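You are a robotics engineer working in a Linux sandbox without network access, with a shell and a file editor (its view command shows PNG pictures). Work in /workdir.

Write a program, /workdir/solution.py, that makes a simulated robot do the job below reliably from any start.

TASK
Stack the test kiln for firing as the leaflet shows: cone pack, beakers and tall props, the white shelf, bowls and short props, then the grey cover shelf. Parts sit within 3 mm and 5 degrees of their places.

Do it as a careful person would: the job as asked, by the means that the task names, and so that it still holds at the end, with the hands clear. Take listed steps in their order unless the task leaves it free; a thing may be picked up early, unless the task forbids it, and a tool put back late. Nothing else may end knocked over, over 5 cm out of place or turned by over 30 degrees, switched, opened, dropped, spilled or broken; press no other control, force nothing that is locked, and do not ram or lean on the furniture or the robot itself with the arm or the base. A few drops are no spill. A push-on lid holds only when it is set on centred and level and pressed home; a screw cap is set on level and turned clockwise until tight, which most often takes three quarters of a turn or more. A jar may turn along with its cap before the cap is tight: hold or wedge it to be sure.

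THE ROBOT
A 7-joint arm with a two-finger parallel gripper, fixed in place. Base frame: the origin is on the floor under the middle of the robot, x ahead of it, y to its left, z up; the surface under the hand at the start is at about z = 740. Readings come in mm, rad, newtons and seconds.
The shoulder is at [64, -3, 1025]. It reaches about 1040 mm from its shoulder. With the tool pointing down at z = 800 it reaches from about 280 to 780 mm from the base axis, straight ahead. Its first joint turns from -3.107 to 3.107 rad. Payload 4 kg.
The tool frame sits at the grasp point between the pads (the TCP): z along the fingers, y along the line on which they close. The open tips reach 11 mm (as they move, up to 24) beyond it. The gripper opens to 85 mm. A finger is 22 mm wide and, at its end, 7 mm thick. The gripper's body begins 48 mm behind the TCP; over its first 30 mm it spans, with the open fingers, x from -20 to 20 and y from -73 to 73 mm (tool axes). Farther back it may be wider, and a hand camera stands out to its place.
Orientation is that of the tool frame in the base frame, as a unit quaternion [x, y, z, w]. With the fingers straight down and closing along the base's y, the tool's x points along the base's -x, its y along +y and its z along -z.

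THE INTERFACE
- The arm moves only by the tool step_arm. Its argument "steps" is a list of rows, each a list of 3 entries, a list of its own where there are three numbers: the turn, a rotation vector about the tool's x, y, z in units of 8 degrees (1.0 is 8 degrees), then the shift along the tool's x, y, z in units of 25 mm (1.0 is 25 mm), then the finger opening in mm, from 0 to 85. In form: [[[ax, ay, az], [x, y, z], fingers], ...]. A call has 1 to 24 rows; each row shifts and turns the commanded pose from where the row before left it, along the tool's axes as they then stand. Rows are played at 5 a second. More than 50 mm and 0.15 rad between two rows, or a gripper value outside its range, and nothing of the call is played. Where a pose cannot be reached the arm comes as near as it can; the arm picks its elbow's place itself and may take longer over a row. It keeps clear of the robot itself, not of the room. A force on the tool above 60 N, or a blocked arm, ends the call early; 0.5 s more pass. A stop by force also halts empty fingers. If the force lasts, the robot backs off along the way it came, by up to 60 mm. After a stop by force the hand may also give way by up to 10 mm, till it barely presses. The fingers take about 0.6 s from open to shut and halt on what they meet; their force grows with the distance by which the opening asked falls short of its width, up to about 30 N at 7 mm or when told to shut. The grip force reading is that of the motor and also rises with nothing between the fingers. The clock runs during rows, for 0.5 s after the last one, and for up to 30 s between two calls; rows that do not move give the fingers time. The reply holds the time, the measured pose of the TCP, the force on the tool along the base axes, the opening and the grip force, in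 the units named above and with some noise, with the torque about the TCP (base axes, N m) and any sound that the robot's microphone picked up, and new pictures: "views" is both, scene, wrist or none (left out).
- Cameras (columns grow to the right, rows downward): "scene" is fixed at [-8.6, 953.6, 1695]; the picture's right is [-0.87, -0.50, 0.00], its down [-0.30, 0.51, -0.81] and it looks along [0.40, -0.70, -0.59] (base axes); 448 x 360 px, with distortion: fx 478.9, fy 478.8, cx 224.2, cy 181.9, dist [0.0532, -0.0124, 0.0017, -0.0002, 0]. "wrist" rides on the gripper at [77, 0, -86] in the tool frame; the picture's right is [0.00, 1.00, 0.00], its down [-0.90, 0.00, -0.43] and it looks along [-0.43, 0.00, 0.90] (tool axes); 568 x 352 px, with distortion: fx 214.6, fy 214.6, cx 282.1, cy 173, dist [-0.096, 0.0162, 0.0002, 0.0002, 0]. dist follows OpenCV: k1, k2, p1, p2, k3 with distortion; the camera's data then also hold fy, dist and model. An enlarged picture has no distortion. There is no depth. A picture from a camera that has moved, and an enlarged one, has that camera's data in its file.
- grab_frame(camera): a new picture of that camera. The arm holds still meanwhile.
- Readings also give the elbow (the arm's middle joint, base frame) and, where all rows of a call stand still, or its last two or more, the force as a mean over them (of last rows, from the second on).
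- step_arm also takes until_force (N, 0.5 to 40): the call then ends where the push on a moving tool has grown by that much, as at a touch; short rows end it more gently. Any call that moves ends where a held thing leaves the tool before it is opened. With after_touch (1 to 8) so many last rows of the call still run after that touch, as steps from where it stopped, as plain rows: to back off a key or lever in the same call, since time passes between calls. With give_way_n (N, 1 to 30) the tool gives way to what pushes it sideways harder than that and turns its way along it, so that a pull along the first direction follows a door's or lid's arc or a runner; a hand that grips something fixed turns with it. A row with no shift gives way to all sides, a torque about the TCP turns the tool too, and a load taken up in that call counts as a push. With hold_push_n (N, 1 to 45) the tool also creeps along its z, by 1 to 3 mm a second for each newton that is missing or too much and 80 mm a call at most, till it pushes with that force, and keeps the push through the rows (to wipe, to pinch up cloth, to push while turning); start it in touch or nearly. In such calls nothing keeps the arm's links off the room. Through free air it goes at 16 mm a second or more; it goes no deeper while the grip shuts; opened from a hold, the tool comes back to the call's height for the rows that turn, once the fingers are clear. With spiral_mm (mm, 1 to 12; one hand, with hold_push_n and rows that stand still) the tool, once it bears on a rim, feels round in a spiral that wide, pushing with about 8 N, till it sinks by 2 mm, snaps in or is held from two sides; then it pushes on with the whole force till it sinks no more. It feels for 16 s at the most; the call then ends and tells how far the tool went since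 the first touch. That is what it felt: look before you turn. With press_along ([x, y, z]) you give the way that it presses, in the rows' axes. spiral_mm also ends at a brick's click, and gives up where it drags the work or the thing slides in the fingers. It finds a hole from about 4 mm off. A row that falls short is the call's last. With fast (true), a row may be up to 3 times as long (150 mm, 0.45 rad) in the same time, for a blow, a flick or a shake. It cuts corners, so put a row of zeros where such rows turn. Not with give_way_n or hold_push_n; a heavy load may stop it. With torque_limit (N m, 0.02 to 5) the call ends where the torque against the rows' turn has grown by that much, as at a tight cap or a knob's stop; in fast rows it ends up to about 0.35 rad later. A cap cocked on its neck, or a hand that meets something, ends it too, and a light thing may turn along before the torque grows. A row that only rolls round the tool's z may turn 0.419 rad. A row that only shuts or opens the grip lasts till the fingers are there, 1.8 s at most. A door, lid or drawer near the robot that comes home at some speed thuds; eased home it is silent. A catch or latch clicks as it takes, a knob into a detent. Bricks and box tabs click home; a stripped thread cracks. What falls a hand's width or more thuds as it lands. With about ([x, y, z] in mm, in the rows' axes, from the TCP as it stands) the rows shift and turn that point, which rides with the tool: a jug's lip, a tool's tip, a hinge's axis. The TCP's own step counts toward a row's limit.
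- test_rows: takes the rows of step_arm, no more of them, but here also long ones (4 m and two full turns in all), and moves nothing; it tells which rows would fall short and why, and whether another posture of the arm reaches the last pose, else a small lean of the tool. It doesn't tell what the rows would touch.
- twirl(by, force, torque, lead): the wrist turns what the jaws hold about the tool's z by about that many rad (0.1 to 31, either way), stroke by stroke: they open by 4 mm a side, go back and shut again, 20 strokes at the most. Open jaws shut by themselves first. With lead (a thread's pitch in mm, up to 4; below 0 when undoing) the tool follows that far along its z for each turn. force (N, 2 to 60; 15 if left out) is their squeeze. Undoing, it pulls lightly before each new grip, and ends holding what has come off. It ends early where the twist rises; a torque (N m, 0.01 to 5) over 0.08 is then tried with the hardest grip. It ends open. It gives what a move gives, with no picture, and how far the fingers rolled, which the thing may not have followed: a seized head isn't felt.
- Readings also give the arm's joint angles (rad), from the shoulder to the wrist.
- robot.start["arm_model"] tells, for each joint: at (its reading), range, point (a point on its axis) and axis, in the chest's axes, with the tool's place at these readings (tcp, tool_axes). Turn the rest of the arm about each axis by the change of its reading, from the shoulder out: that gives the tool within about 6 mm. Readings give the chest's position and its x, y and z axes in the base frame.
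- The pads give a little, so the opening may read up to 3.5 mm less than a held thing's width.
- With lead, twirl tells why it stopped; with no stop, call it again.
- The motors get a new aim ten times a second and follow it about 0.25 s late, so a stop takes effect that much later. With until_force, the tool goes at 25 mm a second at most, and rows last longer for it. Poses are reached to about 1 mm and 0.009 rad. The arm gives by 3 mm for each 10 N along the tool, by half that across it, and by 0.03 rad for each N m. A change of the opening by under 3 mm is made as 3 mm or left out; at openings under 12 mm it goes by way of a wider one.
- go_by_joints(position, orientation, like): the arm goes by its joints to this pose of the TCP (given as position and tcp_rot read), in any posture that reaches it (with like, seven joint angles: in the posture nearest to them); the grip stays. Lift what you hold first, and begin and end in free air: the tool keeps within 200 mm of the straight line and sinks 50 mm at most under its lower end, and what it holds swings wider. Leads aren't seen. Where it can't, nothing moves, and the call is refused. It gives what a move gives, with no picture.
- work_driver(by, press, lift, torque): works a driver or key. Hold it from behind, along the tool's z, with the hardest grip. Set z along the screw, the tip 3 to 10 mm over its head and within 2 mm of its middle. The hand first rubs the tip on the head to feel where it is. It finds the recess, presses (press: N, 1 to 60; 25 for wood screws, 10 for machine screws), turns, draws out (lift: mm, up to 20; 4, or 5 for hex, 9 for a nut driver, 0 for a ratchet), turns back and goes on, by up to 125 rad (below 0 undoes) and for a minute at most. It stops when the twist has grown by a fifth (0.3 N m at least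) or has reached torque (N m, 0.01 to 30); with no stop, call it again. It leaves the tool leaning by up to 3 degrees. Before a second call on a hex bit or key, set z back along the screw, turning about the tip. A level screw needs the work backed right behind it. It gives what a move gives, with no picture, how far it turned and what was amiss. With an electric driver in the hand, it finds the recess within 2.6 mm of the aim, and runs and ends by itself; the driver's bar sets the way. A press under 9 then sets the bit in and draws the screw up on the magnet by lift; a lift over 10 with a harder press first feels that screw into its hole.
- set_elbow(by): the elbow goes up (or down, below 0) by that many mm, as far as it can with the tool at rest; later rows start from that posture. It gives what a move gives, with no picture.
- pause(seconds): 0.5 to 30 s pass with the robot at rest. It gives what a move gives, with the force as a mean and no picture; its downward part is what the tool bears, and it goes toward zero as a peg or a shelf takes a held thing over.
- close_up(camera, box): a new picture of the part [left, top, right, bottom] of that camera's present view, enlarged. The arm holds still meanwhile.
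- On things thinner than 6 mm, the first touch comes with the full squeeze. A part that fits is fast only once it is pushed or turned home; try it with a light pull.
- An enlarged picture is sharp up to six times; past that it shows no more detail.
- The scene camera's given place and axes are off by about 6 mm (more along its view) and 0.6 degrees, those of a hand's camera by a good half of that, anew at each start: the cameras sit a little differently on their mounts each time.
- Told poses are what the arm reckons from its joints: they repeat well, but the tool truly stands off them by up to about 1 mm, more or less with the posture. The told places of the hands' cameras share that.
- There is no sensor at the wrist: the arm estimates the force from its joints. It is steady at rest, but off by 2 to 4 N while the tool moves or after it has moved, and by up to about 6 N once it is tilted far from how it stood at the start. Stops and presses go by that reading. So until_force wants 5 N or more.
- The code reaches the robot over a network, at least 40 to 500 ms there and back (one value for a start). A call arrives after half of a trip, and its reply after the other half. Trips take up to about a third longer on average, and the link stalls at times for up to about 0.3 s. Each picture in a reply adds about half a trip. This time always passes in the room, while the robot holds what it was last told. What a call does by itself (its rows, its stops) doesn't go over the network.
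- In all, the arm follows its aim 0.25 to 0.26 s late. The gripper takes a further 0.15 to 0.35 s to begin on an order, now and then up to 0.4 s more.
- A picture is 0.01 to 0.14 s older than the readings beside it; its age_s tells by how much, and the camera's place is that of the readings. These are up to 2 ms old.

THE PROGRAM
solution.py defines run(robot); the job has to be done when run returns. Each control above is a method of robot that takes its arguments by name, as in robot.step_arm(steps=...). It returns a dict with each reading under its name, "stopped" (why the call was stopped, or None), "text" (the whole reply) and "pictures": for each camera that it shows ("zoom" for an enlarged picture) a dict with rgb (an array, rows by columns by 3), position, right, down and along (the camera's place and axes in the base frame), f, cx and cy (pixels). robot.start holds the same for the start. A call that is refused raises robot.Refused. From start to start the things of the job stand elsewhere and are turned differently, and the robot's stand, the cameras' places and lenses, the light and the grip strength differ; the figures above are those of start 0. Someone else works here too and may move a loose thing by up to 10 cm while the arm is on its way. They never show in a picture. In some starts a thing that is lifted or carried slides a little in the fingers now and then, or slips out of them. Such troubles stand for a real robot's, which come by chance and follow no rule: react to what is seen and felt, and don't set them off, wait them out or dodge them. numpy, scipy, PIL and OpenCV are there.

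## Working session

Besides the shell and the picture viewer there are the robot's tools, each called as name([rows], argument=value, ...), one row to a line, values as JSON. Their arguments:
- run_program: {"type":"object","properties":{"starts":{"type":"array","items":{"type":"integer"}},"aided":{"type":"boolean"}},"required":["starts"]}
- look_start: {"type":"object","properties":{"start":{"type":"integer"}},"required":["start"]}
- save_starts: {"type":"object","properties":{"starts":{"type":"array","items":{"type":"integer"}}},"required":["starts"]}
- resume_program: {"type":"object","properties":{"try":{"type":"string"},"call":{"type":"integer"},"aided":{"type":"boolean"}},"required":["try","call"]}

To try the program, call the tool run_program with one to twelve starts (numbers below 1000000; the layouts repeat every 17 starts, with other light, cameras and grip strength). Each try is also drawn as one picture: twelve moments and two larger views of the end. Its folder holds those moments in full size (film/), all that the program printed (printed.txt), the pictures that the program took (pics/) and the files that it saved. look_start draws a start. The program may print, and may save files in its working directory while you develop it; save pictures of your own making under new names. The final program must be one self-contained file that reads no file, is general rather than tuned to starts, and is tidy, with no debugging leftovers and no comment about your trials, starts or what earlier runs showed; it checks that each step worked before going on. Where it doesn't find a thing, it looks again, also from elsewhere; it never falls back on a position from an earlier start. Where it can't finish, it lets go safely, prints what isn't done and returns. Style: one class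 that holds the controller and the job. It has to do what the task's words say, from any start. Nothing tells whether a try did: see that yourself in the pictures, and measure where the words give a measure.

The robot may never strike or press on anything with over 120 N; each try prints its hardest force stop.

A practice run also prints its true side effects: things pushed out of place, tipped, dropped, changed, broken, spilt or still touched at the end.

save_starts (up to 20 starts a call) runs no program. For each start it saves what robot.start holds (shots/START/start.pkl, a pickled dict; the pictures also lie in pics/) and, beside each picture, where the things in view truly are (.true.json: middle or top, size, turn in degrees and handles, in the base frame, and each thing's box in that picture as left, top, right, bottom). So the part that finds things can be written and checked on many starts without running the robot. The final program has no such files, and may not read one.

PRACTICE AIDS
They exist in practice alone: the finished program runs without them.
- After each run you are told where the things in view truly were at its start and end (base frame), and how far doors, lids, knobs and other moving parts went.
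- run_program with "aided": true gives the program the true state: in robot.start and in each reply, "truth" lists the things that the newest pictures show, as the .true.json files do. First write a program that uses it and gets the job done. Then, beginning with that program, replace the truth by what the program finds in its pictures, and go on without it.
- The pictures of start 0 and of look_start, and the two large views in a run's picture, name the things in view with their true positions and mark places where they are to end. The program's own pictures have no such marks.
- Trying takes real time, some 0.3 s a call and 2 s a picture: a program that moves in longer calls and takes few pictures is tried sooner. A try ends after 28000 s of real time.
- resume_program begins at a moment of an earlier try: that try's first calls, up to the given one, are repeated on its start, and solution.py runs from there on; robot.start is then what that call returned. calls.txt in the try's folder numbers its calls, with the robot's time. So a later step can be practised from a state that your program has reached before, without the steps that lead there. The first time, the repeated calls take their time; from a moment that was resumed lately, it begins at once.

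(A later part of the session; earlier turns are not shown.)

View /workdir/v/r2.png

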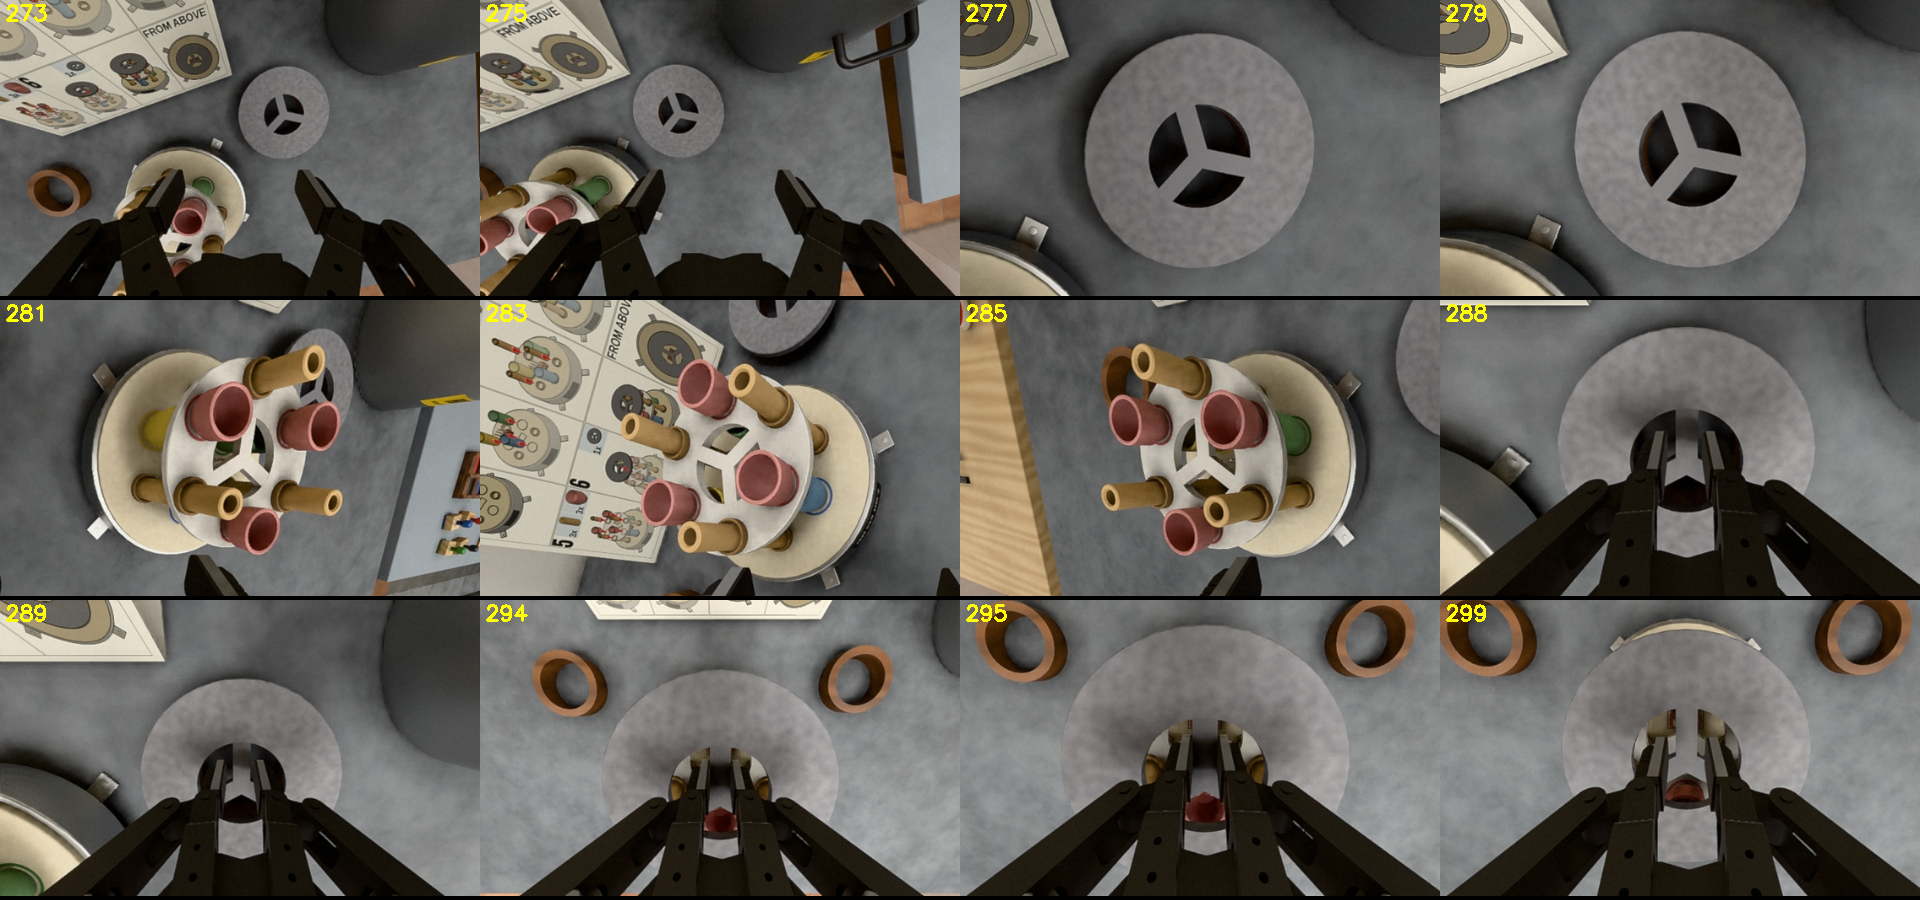

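```bash
cd /workdir; ls; wc -l dev/*.py; cat dev/core.py
```

```text
__pycache__
clean_019.py
clean_030.py
clean_031.py
dev
dev_bak_015b
dev_bak_018
dev_bak_023
dev_bak_025
dev_bak_028
dev_bak_030
pics
runs
sheet.py
shots
solution.py
start0
v
   106 dev/aid.py
  1549 dev/all.py
     1 dev/arm.py
    18 dev/b1.py
    70 dev/base.py
    29 dev/c1.py
    10 dev/c2.py
     9 dev/c3.py
    41 dev/c4.py
     7 dev/c5.py
   587 dev/core.py
     9 dev/d1.py
    13 dev/d10.py
    18 dev/d2.py
    33 dev/d3.py
    11 dev/d4.py
    24 dev/d5.py
    10 dev/d6.py
     8 dev/d7.py
    15 dev/d8.py
    13 dev/d9.py
    24 dev/drop.py
    25 dev/e1.py
    34 dev/e2.py
    15 dev/e3.py
    16 dev/e4.py
    16 dev/e5.py
     5 dev/e6.py
    15 dev/e7.py
    11 dev/ev.py
    18 dev/f1.py
    17 dev/fb.py
    18 dev/fe.py
    32 dev/feas.py
     6 dev/g1.py
    10 dev/g10.py
    18 dev/g2.py
    15 dev/g3.py
    22 dev/g4.py
     5 dev/g5.py
    14 dev/g6.py
     7 dev/g7.py
    26 dev/g8.py
    10 dev/g9.py
    13 dev/h1.py
    13 dev/h2.py
    15 dev/h3.py
    11 dev/h4.py
   582 dev/job.py
    11 dev/lv.py
    37 dev/m1.py
    47 dev/m2.py
    15 dev/m3.py
    20 dev/meas.py
    12 dev/mkres.py
    30 dev/off.py
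    17 dev/r1.py
     5 dev/r2.py
    16 dev/reg.py
  1602 dev/resume_027.py
    18 dev/rp.py
   381 dev/see.py
    25 dev/sk.py
     7 dev/sk2.py
    30 dev/sk3.py
    10 dev/sk4.py
    54 dev/spy.py
     9 dev/tj.py
     5 dev/tl.py
    10 dev/tr.py
    24 dev/x1.py
  5979 total
"""Stacks the test kiln for firing. Lengths are in mm, angles in rad."""
from contextlib import suppress
from types import SimpleNamespace as Record

import cv2
import numpy as np
from scipy.ndimage import gaussian_filter1d
from scipy.optimize import least_squares
from scipy.spatial.transform import Rotation

DEG = np.pi / 180
UP = np.array([0.0, 0.0, 1.0])
FINGERS_DOWN = np.diag([1.0, -1.0, -1.0])
THIRDS = np.array([0, 120, 240]) * DEG

TABLE_Z = 740.0
TABLE_FRONT, TABLE_BACK, TABLE_HALF = 440.0, 270.0, 685.0
KILN_HEIGHT, KILN_RADIUS = 60.0, 131.0
COLLAR_CIRCLE, COLLAR_RADIUS, COLLAR_HEIGHT = 76.0, 18.5, 7.0
BEAKER_CIRCLE, BOWL_CIRCLE = 64.0, 68.6
BEAKER_RING = 22.4
BEAKER_PLACES = {"blue beaker": 180 * DEG, "yellow beaker": 60 * DEG, "green beaker": -60 * DEG}
SHELF_HOLE, SPOKE_WIDTH, REST_HEIGHT, REST_RADIUS = 42.2, 16.0, 30.0, 60.0
PACK_SIZE, PACK_EDGE = np.array([44.0, 20.0, 13.3]), 3.2
CONE_PLACES, CONE_PROFILE = (-13, 0, 13), [(5.1, 13.3), (1.5, 45.8)]
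LEAFLET_FOOT, LEAFLET_SLANT, LEAFLET_SPAN = 225.0, 33 * DEG, 280.0
# Upright cylinders (x, y, top, radius) in the kiln's frame: its body, collars and feet, its hood and the hood's handle.
FIXTURES = np.array([(0, 0, 0, KILN_RADIUS)]
                    + [(COLLAR_CIRCLE * np.cos(a), COLLAR_CIRCLE * np.sin(a), COLLAR_HEIGHT, COLLAR_RADIUS)
                       for a in THIRDS]
                    + [(x, y, 6 - KILN_HEIGHT, 18) for x in (-105, 105) for y in (-105, 105)]
                    + [(260, -540, 192, 141)] + [(107, y, 120, 22) for y in (-570, -550, -530, -510)])

# A profile is a list of (radius, height); a fallen part lies on one of its stretches.
# A colour is a range of hue in degrees and a least saturation.
BEAKER = dict(shape="round", height=58.0, radius=23.0, hold=13.0, lies_on=[1],
              profile=[(18, 0), (20.8, 11), (23, 58), (19.2, 58)])
PROP = dict(shape="round", radius=13.0, hold=14.0, lies_on=[1], colour=(60, 82, 0.2))
SHELF = dict(shape="shelf", height=9.0, radius=95.0, colour=None)
KINDS = {
    "cone pack": Record(shape="pack", height=46.0, radius=24.0, colour=(43, 70, 0.2)),
    "blue beaker": Record(colour=(195, 255, 0.1), **BEAKER),
    "yellow beaker": Record(colour=(76, 100, 0.2), **BEAKER),
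    "green beaker": Record(colour=(105, 180, 0.07), **BEAKER),
    "tall prop": Record(height=74.0, profile=[(7.3, 1.8), (13, 0.8), (13, 72.6), (7.3, 72.2)], **PROP),
    "white shelf": Record(**SHELF),
    "bowl": Record(shape="round", height=32.0, radius=23.0, hold=10.0, lies_on=[1, 0], colour=(15, 55, 0.17),
                   profile=[(15.1, 0), (21.9, 11.6), (23, 32), (19.3, 32)]),
    "short prop": Record(height=50.0, profile=[(7.3, 1.8), (13, 0.8), (13, 48.6), (7.3, 48.2)], **PROP),
    "grey shelf": Record(**SHELF),
}
PARTS = (["cone pack", *BEAKER_PLACES] + ["tall prop"] * 3 + ["white shelf"]
         + ["bowl"] * 3 + ["short prop"] * 3 + ["grey shelf"])
GOOD_FIT, FAIR_FIT, SURE_FIT = 0.6, 0.7, 0.87
# Where a held part is aimed, from its place.
AIM = np.array([-0.5, 0.0, -0.3])
# Rounds of camera places over the table, in the kiln's frame: (x, y) and the height.
SURVEYS = [([(-110, -300), (-110, 0), (-110, 280), (110, 230), (110, 0), (110, -270)], 330),
           ([(40, -470), (-200, -440), (-220, -150), (-220, 150),
             (-200, 440), (40, 450), (150, 130), (150, -130)], 300)]


class KilnStacker:
    """Controller and job.

    A hand pose is (x, y, z, yaw, roll, lean): the hand camera stands out toward yaw, and lean swings the
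    fingertips toward that side. A thing (a part that has been seen) and a place each have a kind, a point
    (the middle of the underside) and a turn (a rotation matrix) in the base frame.
    """

    def __init__(self, robot):
        self.robot = robot
        self.reading = robot.start
        self.opening = 85.0
        self.begun = False
        self.held = None
        self.things = []
        self.refuted = []
        self.looked_under = []
        self.rests = []
        self.places = []
        self.kiln = None
        self.table = TABLE_Z
        self.mount = np.zeros(6)
        self.cast = np.zeros(2)
        self.models = {name: self.edge_model(kind) for name, kind in KINDS.items()}
        self.grips = {(name, turning): self.ways_to_hold(name, turning) for name in KINDS for turning in (False, True)}
        model = robot.start["arm_model"]
        joints = np.array(model["point"])
        self.shoulder = np.array([*joints[0, :2], joints[1, 2]]) + robot.start["chest position"]
        self.upper_arm = np.linalg.norm(joints[3] - joints[1])
        self.forearm = np.linalg.norm(joints[5] - joints[3])
        self.hand_length = np.linalg.norm(model["tcp"] - joints[5])
        self.lens = robot.start["pictures"]["wrist"]
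        turn = self.measured_turn()
        self.eye = (self.lens["position"] - np.array(self.reading["position"])) @ turn
        self.eye_axes = self.picture_axes(self.lens) @ turn

    # ---- geometry ----

    @staticmethod
    def wrap(angle):
        return (angle + np.pi) % (2 * np.pi) - np.pi

    @staticmethod
    def apart(one, other):
        """The level distance between points."""
        return np.linalg.norm(np.asarray(one)[..., :2] - np.asarray(other)[..., :2], axis=-1)

    @staticmethod
    def heading(angle):
        return np.stack([np.cos(angle), np.sin(angle), np.zeros_like(angle)], -1)

    @staticmethod
    def spin(angle):
        return Rotation.from_rotvec(angle * UP).as_matrix()

    @staticmethod
    def turn_of(pose):
        return Rotation.from_euler("ZXY", np.asarray(pose)[..., 3:] * [1, 1, -1]).as_matrix() @ FINGERS_DOWN

    @staticmethod
    def in_base(frame, points):
        """Points given in the frame of a thing or a place, in the base frame."""
        return points[..., :3] @ frame.turn.T + frame.point

    def azimuth(self, point):
        return np.arctan2(point[..., 1] - self.shoulder[1], point[..., 0] - self.shoulder[0])

    def pose_of(self, point, turn):
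        outward = self.azimuth(point)
        yaw = outward + self.wrap(np.arctan2(turn[..., 0, 1], -turn[..., 1, 1]) - outward)
        roll, lean = np.arcsin(np.clip(-turn[..., 2, 1], -1, 1)), np.arctan2(turn[..., 2, 0], -turn[..., 2, 2])
        return np.concatenate([point, np.stack([yaw, roll, lean], -1)], -1)

    def measured_turn(self):
        return Rotation.from_quat(self.reading["tcp_rot"]).as_matrix()

    def pose(self):
        return self.pose_of(np.array(self.reading["position"]), self.measured_turn())

    @staticmethod
    def raised(pose, by):
        return pose + np.array([0, 0, by, 0, 0, 0])

    # ---- what the arm reaches and what the hand would touch ----

    def wrist(self, poses):
        return poses[..., :3] - self.hand_length * self.turn_of(poses)[..., 2] - self.shoulder

    def stretch(self, load):
        """The least and the greatest distance from shoulder to wrist; a shelf is too heavy for a straight arm."""
        heavy = load is not None and KINDS[load.kind].shape == "shelf"
        return 275.0, self.upper_arm + self.forearm - (27 if heavy else 7)

    def reachable(self, poses, load=None):
        """Whether the arm takes these poses with its elbow up and its joints off their stops."""
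        turn, wrist = self.turn_of(poses), self.wrist(poses)
        least, most = self.stretch(load)
        span = np.linalg.norm(wrist, axis=-1)
        outward = self.heading(np.arctan2(wrist[..., 1], wrist[..., 0]))
        dip = np.arccos(np.clip((span**2 + self.forearm**2 - self.upper_arm**2) / (2 * span * self.forearm), -1, 1))
        pitch = (np.arcsin(wrist[..., 2] / span) - dip)[..., None]
        forearm = np.cos(pitch) * outward + np.sin(pitch) * UP
        bend = np.arccos(np.clip((forearm * turn[..., 2]).sum(-1), -1, 1))
        hinge = np.cross(forearm, turn[..., 2]) / np.maximum(np.sin(bend), 1e-6)[..., None]
        return ((span > least - 1) & (span < most + 1) & (bend > 0.3) & (bend < 1.95)
                & ((hinge * np.cross(UP, outward)).sum(-1) > -0.2)
                & ((hinge * turn[..., 1]).sum(-1) < 0.87))

    def within_reach(self, poses):
        """The poses, shifted level toward or away from the shoulder as far as the arm's length demands."""
        wrist = self.wrist(poses)
        flat = np.linalg.norm(wrist[..., :2], axis=-1)
        spans = self.stretch(self.held and self.held.thing)
        low, high = (np.sqrt(np.maximum(span**2 - wrist[..., 2] ** 2, 0)) for span in spans)
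        poses = poses.copy()
        poses[..., :2] += wrist[..., :2] * (np.clip(flat, low, high) / flat - 1)[..., None]
        return poses

    @staticmethod
    def tip(opening):
        """How far the fingertips reach beyond the TCP: they swing on links of 57.5 mm."""
        return np.sqrt(57.5**2 - (opening / 2 - 5.7) ** 2) - 33.0

    def hand_shape(self, opening):
        """Balls (x, y, z, radius) in the tool frame that cover the hand and the wrist."""
        tip, gap = self.tip(opening), opening / 2
        half = [(x, gap + y, tip - back, 0) for back in (0, 9, 18, 27, 36)
                for x, y in ((-11, 0), (11, 0), (-11, 7.5), (11, 7.5),
                             (-7, 7.5 + back / 4.5), (0, 7.5 + back / 4.5), (7, 7.5 + back / 4.5))]
        half += [(x, gap + y, tip - back, 8) for x in (-12, 0, 12) for y, back in ((8, 45), (17, 47), (25, 51))]
        half += [(x, y, z, 10) for x in (-7, 7)
                 for y, z in np.linspace((gap + 25, tip - 51), (50 + gap / 3, -88), 4)[1:]]
        half += [(x, y, -58, 10) for x in (-10, 10) for y in (8, 24)]
        half += [(-48, 11, z, 18) for z in (-92, -115)] + [(62, y, -155, 28) for y in (10, 28)]
        half = np.array(half, float)
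        middle = [(0, 0, -100, 40), (83, 0, -98, 25), (58, 0, -115, 18)]
        middle += [(0, 0, z, 49) for z in (-140, -180, -220, -260, -310)]
        return np.vstack([half, half * [1, -1, 1, 1], middle])

    def outline(self, thing):
        """Balls (x, y, z, radius) in the thing's own frame that cover it."""
        kind = KINDS[thing.kind]
        if kind.shape == "pack":
            return np.array([(x, 0, 6, 13) for x in (-13, 0, 13)]
                            + [(x, 0, z, 5) for x in (-13, 0, 13) for z in (22, 32, 42)], float)
        if kind.shape == "shelf":
            rim = self.heading(np.arange(0, 360, 10) * DEG)
            return np.vstack([np.column_stack([rim * r + UP, np.full(len(rim), 8)]) for r in (88, 62, 35)])
        rim = self.heading(np.arange(0, 360, 30) * DEG) * (kind.radius - 3)
        return np.vstack([np.column_stack([rim + z * UP, np.full(len(rim), 3)])
                          for z in np.linspace(3, kind.height - 3, 4)])

    def obstacles(self, without=None):
        """Upright cylinders (x, y, top, radius, bottom) for all that stands on the table."""
        if self.kiln is None:
            return np.array([[0.0, 0.0, self.table, 0.0, 0.0]])
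        posts = [(*self.in_base(self.kiln, post), post[3], 0) for post in FIXTURES]
        posts += [(*rest, 0) for rest in self.rests]
        posts += [post for thing in self.things if thing is not without for post in self.cylinders(thing)]
        return np.array(posts)

    def cylinders(self, thing):
        kind = KINDS[thing.kind]
        if kind.shape == "pack" or not self.upright(thing):
            balls = self.outline(thing)
            middles = self.in_base(thing, balls)
            return [(x, y, z + radius, radius, z - radius) for (x, y, z), radius in zip(middles, balls[:, 3])]
        top = thing.point[2] + kind.height
        collars = self.in_base(thing, COLLAR_CIRCLE * self.heading(THIRDS))
        return [(*thing.point[:2], top, kind.radius, thing.point[2])] + [
            (x, y, top + COLLAR_HEIGHT, COLLAR_RADIUS, top) for x, y, _ in collars if thing.kind == "white shelf"]

    def carried(self, poses, balls):
        return np.einsum("nij,kj->nki", self.turn_of(poses), balls[:, :3]) + poses[:, None, :3]

    def lowest(self, poses, balls):
        return (self.carried(poses, balls)[..., 2] - balls[:, 3]).min(1)

    def clearance(self, poses, balls, without=None, ground=-np.inf):
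        """For each pose, the least distance from the balls that ride on the tool to all that rises above the ground."""
        posts = self.obstacles(without).astype(np.float32)
        points = self.carried(poses, balls)
        x, y, z = np.moveaxis(points.astype(np.float32), -1, 0)
        gap = np.full_like(z, 1e3)
        if self.kiln is not None:
            behind = (points - self.kiln.point) @ self.kiln.turn
            board = (LEAFLET_FOOT - behind[..., 0]) * np.cos(LEAFLET_SLANT) + (z - self.table) * np.sin(LEAFLET_SLANT)
            gap = np.maximum(board, abs(behind[..., 1]) - LEAFLET_SPAN)
        for px, py, top, radius, _ in posts[posts[:, 2] > ground + 2.5]:
            beside, above = np.hypot(x - px, y - py) - radius, z - top
            distance = np.where((beside > 0) & (above > 0), np.hypot(beside, above), np.maximum(beside, above))
            gap = np.minimum(gap, distance)
        return (gap - balls[:, 3]).min(1)

    def moving_shape(self):
        balls = self.hand_shape(self.opening if self.held is None else self.held.width)
        if self.held is None:
            return balls
        load = self.outline(self.held.thing)
        load[:, :3] = load[:, :3] @ self.held.turn.T + self.held.point
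        return np.vstack([balls, load])

    # ---- moving ----

    def play(self, poses, **options):
        """Plays the poses as rows; tells whether all of them ran."""
        for first in range(0, len(poses), 24):
< truncated lines 361-408 >
...s) & (between[:, 5] > 0)] -= 3 * DEG * lean
        self.note('sweep', across, np.linspace(start, goal, 30)) #DEV
        return across

    def route(self, goal):
        """A path to the goal: up, round the shoulder at the lowest height that clears everything, and down."""
        start, balls = self.pose(), self.moving_shape()
        without = self.held and self.held.thing
        across = self.sweep(start, goal)
        slope = across[:, 2].copy()
        ceiling = np.full(len(across), self.table + KINDS["tall prop"].height)
        for thing in self.on_kiln():
            over = self.apart(across, self.kiln.point) < KILN_RADIUS + 40
            ceiling = np.maximum(ceiling, self.span(thing)[1] * over * (thing is not without))
        for height in np.arange(slope.min(), slope.max() + 400, 10):
            across[:, 2] = np.maximum(slope, height)
            poses = self.within_reach(across)
            if ((self.lowest(poses, balls) - ceiling).min() > 12
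                    and self.clearance(poses, balls, without).min() > (27 if self.held else 18)):
                break
        up, down = np.linspace(start, across[0], 8), np.linspace(across[-1], goal, 8)
        path = self.within_reach(np.vstack([up, across, down]))
        path[0], path[-1] = start, goal
        return path

    def travel(self, goal):
        """Goes to the goal over all that stands in the way; tells whether the hand got there."""
        for attempt in range(3):
            if self.held and not self.holds():
                return False
            joints = self.reading["joint angles"]
            if attempt == 2 or (joints[5] < -0.5 and not self.held):
                self.unfold()
            elif abs(joints[2]) > 0.8:
                self.reading = self.robot.set_elbow(by=300)
            arrived = self.play(self.pace(self.route(goal), 32.0 if self.held else 44.0))
            if arrived and self.near(self.pose(), goal, 10, 0.08):
                return not self.held or self.holds()
        return False

    def near(self, pose, other, shift, turn):
        return np.linalg.norm(pose[:3] - other[:3]) < shift and np.linalg.norm(self.wrap(pose[3:] - other[3:])) < turn

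    def descend(self, goal, height):
        """Lines up at this height over the goal and goes down to it, or until the hand meets something."""
        path = np.array([self.pose(), self.raised(goal, height), goal])
        return self.play(self.pace(path, 5.0), until_force=12) and self.settle(goal)

    def rise(self, by, step=10.0):
        return self.straight(self.within_reach(self.raised(self.pose(), by)), step)

    def holds(self):
        return self.reading["width"] > self.held.width - 6

    def fingers(self, opening):
        self.opening = opening
        self.reading = self.robot.step_arm(steps=[[[0, 0, 0], [0, 0, 0], float(opening)]] * 3)

    def unfold(self):
        """Takes the arm, high over the table, to its plain posture: elbow up, wrist bent down, camera outward."""
        outward = float(np.clip(self.azimuth(self.pose()), -0.5, 0.5))
        self.rise(max(0, self.table + 400 - self.pose()[2]), 40)
        for reach, height, lean in ((460, 440, 0), (570, 400, 50), (570, 410, 45), (480, 500, 25)):
            x, y, _ = self.shoulder + reach * self.heading(outward)
            goal = np.array([x, y, self.table + height, outward, 0, lean * DEG])
            orientation = Rotation.from_matrix(self.turn_of(goal)).as_quat()
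            try:
                self.reading = self.robot.go_by_joints(position=goal[:3].tolist(), orientation=orientation.tolist(),
                                                       like=[outward, 0.3, 0.0, 1.2, 0.0, 1.6, 0.0])
                return
            except self.robot.Refused:
                self.straight(goal, until_force=20)

    # ---- the hand camera ----

    @staticmethod
    def picture_axes(picture):
        left, _, right = np.linalg.svd([picture["right"], picture["down"], picture["along"]])
        return left @ right

    def eye_pose(self, eye, yaw, lean, roll=0.0):
        """The hand pose that puts the camera at eye."""
        pose = np.array([*eye, yaw, roll, lean])
        pose[:3] -= self.turn_of(pose) @ self.eye
        return self.within_reach(pose)

    def look(self, points=None):
        """A picture from where the hand stands, enlarged on these points if there are any."""
        height, width = self.lens["rgb"].shape[:2]
        box = [0, 0, width, height]
        if points is not None:
            local = ((points - self.reading["position"]) @ self.measured_turn() - self.eye) @ self.eye_axes.T
            flat = local[:, :2] / np.maximum(local[:, 2:], 20)
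            flat /= 1 - self.lens["dist"][0] * (flat**2).sum(1, keepdims=True)
            pixels = flat * self.lens["f"] + [self.lens["cx"], self.lens["cy"]]
            low = np.clip(pixels.min(0) - 6, 0, [width - 60, height - 40])
            box = [*low, *np.clip(pixels.max(0) + 6, low + [60, 40], [width, height])]
        reply = self.robot.close_up(camera="wrist", box=[int(edge) for edge in box])
        picture = reply["pictures"]["zoom"]
        axes = self.picture_axes(picture)
        turn = axes.T @ self.eye_axes
        return self.develop(Record(rgb=picture["rgb"].astype(np.float32), eye=np.array(picture["position"]), axes=axes,
                                   f=picture["f"], middle=np.array([picture["cx"], picture["cy"]]) - 0.5,
                                   tcp=np.array(self.reading["position"]), turn=turn, width=self.reading["width"]))

    def camera(self, view, mount=None):
        """Where the camera truly stood, and its axes."""
        mount = self.mount if mount is None else mount
        return view.eye + mount[:3] @ view.axes, Rotation.from_rotvec(mount[3:]).as_matrix() @ view.axes

    def project(self, view, points, mount=None):
        eye, axes = self.camera(view, mount)
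        local = (points - eye) @ axes.T
        return local[..., :2] / np.maximum(local[..., 2:], 1) * view.f + view.middle

    @staticmethod
    def sample(image, pixels, outside=0.0):
        grid = pixels.astype(np.float32).reshape(-1, pixels.shape[-2], 2)
        values = cv2.remap(image, grid[..., 0], grid[..., 1], cv2.INTER_LINEAR, borderValue=(outside,) * 4)
        return values.reshape(pixels.shape[:-1] + image.shape[2:])

    def visible(self, view, image, points):
        """The image's values at those of the points that the hand does not hide."""
        pixels = self.project(view, points)
        return self.sample(image, pixels)[self.sample(view.clear, pixels) > 0.9]

    @staticmethod
    def blank(image, pixels):
        """Sets the image to zero within the hull of these pixels."""
        cv2.fillConvexPoly(image, cv2.convexHull(np.clip(pixels, -9000, 9000).astype(np.int32)), 0)

    def unhidden(self, view):
        """1 where the hand does not hide the picture."""
        mask = np.ones(view.rgb.shape[:2], np.float32)
        tip, gap = self.tip(view.width), view.width / 2
        blocks = [[(x, y, z) for x in (-24, 24) for y in (-80, 80) for z in (-46, -60)]]
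        for side in (-1, 1):
            blocks.append([(x, side * (gap + y), tip + z) for x in (-12.5, 12.5)
                           for y, z in ((-1.5, 1.5), (9, 1.5), (17, -38), (-1.5, -38))])
            blocks.append([(x, side * (gap + y), tip + z) for x in (-21, 21)
                           for y, z in ((0, -36), (30, -38), (38, -75), (-gap / 2, -75))])
        for block in blocks:
            self.blank(mask, self.project(view, np.array(block) @ view.turn.T + view.tcp))
        return mask

    @staticmethod
    def grid(corner, size, z, cell):
        """Points on the level plane at z; rows run along x and columns along y."""
        x, y = np.meshgrid(*(corner[i] + np.arange(0, size[i], cell) for i in (0, 1)), indexing="ij")
        return np.stack([x, y, np.full_like(x, z)], -1)

    def floor_plan(self, view, image, corner, size, z, cell):
        """The image as it falls on the level plane at z."""
        return self.sample(image, self.project(view, self.grid(corner, size, z, cell)))

    @staticmethod
    def ring_mean(plan, inner, outer, cell):
        """At each cell, the mean of the plan between two radii."""
        reach = int(np.ceil(outer / cell)) + 1
        radius = np.hypot(*np.mgrid[-reach:reach + 1, -reach:reach + 1]) * cell
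        kernel = np.clip(np.minimum(radius - inner, outer - radius) / cell + 0.5, 0, 1).astype(np.float32)
        return cv2.filter2D(plan, -1, kernel / kernel.sum(), borderType=cv2.BORDER_CONSTANT)

    def circle(self, radius, z=0.0, centre=(0, 0, 0), count=48):
        """Points on a level circle and the outward directions there."""
        outward = self.heading(np.arange(count) * 2 * np.pi / count)
        return centre + outward * radius + z * UP, outward

    # ---- the kiln ----

    def find_kiln(self, view):
        """The kiln floor, roughly: a pale, warm disc with a blue, a yellow and a green ring."""
        corner, size, cell = np.array([250.0, -900.0]), (800, 1800), 4.0
        floor = self.table + KILN_HEIGHT
        plan = self.floor_plan(view, view.rgb * view.clear[..., None], corner, size, floor, cell)
        pale = plan[..., :2].mean(-1) / np.median(plan[plan.min(-1) > 0])
        pale = np.clip((pale - 1.15) / 0.25, 0, 1).astype(np.float32)
        score = (np.minimum(self.ring_mean(pale, -9, 45, cell), self.ring_mean(pale, 98, 122, cell))
                 - self.ring_mean(pale, 136, 160, cell))
        if score.max() < 0.5:
            return None
        return np.array([*(corner + cell * np.array(np.unravel_index(score.argmax(), score.shape))), floor])

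    def orient_kiln(self, view, centre):
        """The floor's pose from its three painted rings."""
        cell, corner = 1.0, centre[:2] - 130
        plan = np.log(self.floor_plan(view, view.rgb, corner, (260, 260), centre[2], cell) + 8)
        tints = {"blue beaker": plan[..., 2] - plan[..., 0], "green beaker": plan[..., 1] - plan[..., 0],
                 "yellow beaker": plan[..., 0] - plan[..., 2]}
        scores = {}
        for name, tint in tints.items():
            beside = np.maximum(self.ring_mean(tint, 14, 18, cell), self.ring_mean(tint, 27, 31, cell))
            scores[name] = cv2.dilate(self.ring_mean(tint, 20.5, 24.5, cell) - beside, np.ones((3, 3)))
        yaws = np.arange(0, 360, 1.5) * DEG
        shifts = np.mgrid[-24:25, -24:25].reshape(2, -1).T
        total = []
        for name, bearing in BEAKER_PLACES.items():
            cells = np.rint(130 + shifts + BEAKER_CIRCLE * self.heading(yaws + bearing)[:, None, :2]).astype(int)
            total.append(np.sqrt(np.maximum(scores[name][cells[..., 0], cells[..., 1]], 0)))
        total = np.mean(total, 0) + np.min(total, 0)
        yaw, shift = np.unravel_index(total.argmax(), total.shape)
        if total.max() < 0.4:
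            return None
        return Record(point=centre + [*shifts[shift], 0], turn=self.spin(yaws[yaw]))

    def painted_rings(self, view, reach):
        """Points of the kiln's painted rings: in the kiln's frame, the way across there, and the pixels."""
        rings = [self.circle(BEAKER_RING, 0, self.heading(a) * BEAKER_CIRCLE) for a in BEAKER_PLACES.values()]
        points, across = (np.vstack(part) for part in zip(*rings))
        offsets = np.arange(-reach, reach + 0.1, 0.2)
        pixels = self.project(view, self.in_base(self.kiln, points[:, None] + offsets[:, None] * across[:, None]))
        colours = self.sample(view.rgb, pixels)
        paint = np.linalg.norm(colours - np.median(colours, 1, keepdims=True), axis=-1)
        weights = np.maximum(paint - paint.max(1, keepdims=True) / 2, 0)
        good = ((self.sample(view.clear, pixels).min(1) > 0.9) & (paint.max(1) > 20)
                & ((weights > 0).sum(1) < 26))
        found = (weights[good, :, None] * pixels[good]).sum(1) / weights[good].sum(1)[:, None]
        return points[good], across[good], found

    def calibrate(self, views):
        """Fits the kiln's pose and the way the camera sits on its mount to the painted rings in all views."""
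        values = np.array([*self.mount, *self.kiln.point, Rotation.from_matrix(self.kiln.turn).as_rotvec()[2]])
        for reach in (12, 9, 6, 6):
            marks = [self.painted_rings(view, reach) for view in views]
            if sum(len(mark[0]) > 40 for mark in marks) < 3:
                return False

            def misfit(x):
                errors = [x[:3] / 25, x[3:6] * 25, [(x[8] - TABLE_Z - KILN_HEIGHT) / 25]]
                for view, (points, across, pixels) in zip(views, marks):
                    eye, axes = self.camera(view, x[:6])
                    rays = np.column_stack([(pixels - view.middle) / view.f, np.ones(len(pixels))]) @ axes
                    seen = (eye + rays * ((x[8] - eye[2]) / rays[:, 2:]) - x[6:9]) @ self.spin(x[9])
                    errors.append((np.linalg.norm(seen - points + BEAKER_RING * across, axis=1) - BEAKER_RING) / 3)
                return np.concatenate(errors)

            fit = least_squares(misfit, values, loss="soft_l1", f_scale=0.15, x_scale="jac")
            values = fit.x
            self.mount = values[:6]
            self.kiln = Record(point=values[6:9], turn=self.spin(values[9]))
        self.table = values[8] - KILN_HEIGHT
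        return 3 * np.median(abs(fit.fun)) < 0.5

    def measure_kiln(self):
        """Finds the kiln, calibrates the camera on it and takes the colour cast from the grey table round it."""
        for side in (0, -250, 250, -450, 450):
            eye = np.array([self.shoulder[0] + 520, self.pose()[1] * 0.5 + side, self.table + 560])
            self.travel(self.eye_pose(eye, 0.0, 18 * DEG))
            overview = self.look()
            centre = self.find_kiln(overview)
            if centre is None:
                continue
            rim = self.circle(110, 0, centre)[0]
            views = []
            outward = self.azimuth(centre)
            for shift, height, yaw, lean in ((0, 250, 0, 22), (130, 270, 0, 15), (-130, 270, 0, 15), (0, 240, -95, 8),
                                             (0, 210, 0, 0), (0, 240, 95, 8), (0, 200, 0, 38)):
                yaw, lean = outward + yaw * DEG, lean * DEG
                slant = np.tan(21 * DEG - lean) * self.heading(yaw)
                eye = centre + height * (UP + slant) + shift * self.heading(outward + np.pi / 2)
                self.travel(self.eye_pose(eye, yaw, lean))
                views.append(self.look(rim))
            self.kiln = self.orient_kiln(views[0], centre)
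            if self.kiln is not None and self.calibrate(views):
                table = np.vstack([self.circle(radius, -KILN_HEIGHT, centre)[0] for radius in (170, 200, 230)])
                self.cast = np.median(self.chroma(self.visible(overview, overview.rgb, table)), 0)
                return True
            self.kiln, self.mount, self.table = None, np.zeros(6), TABLE_Z
        return False

    #SEE
```

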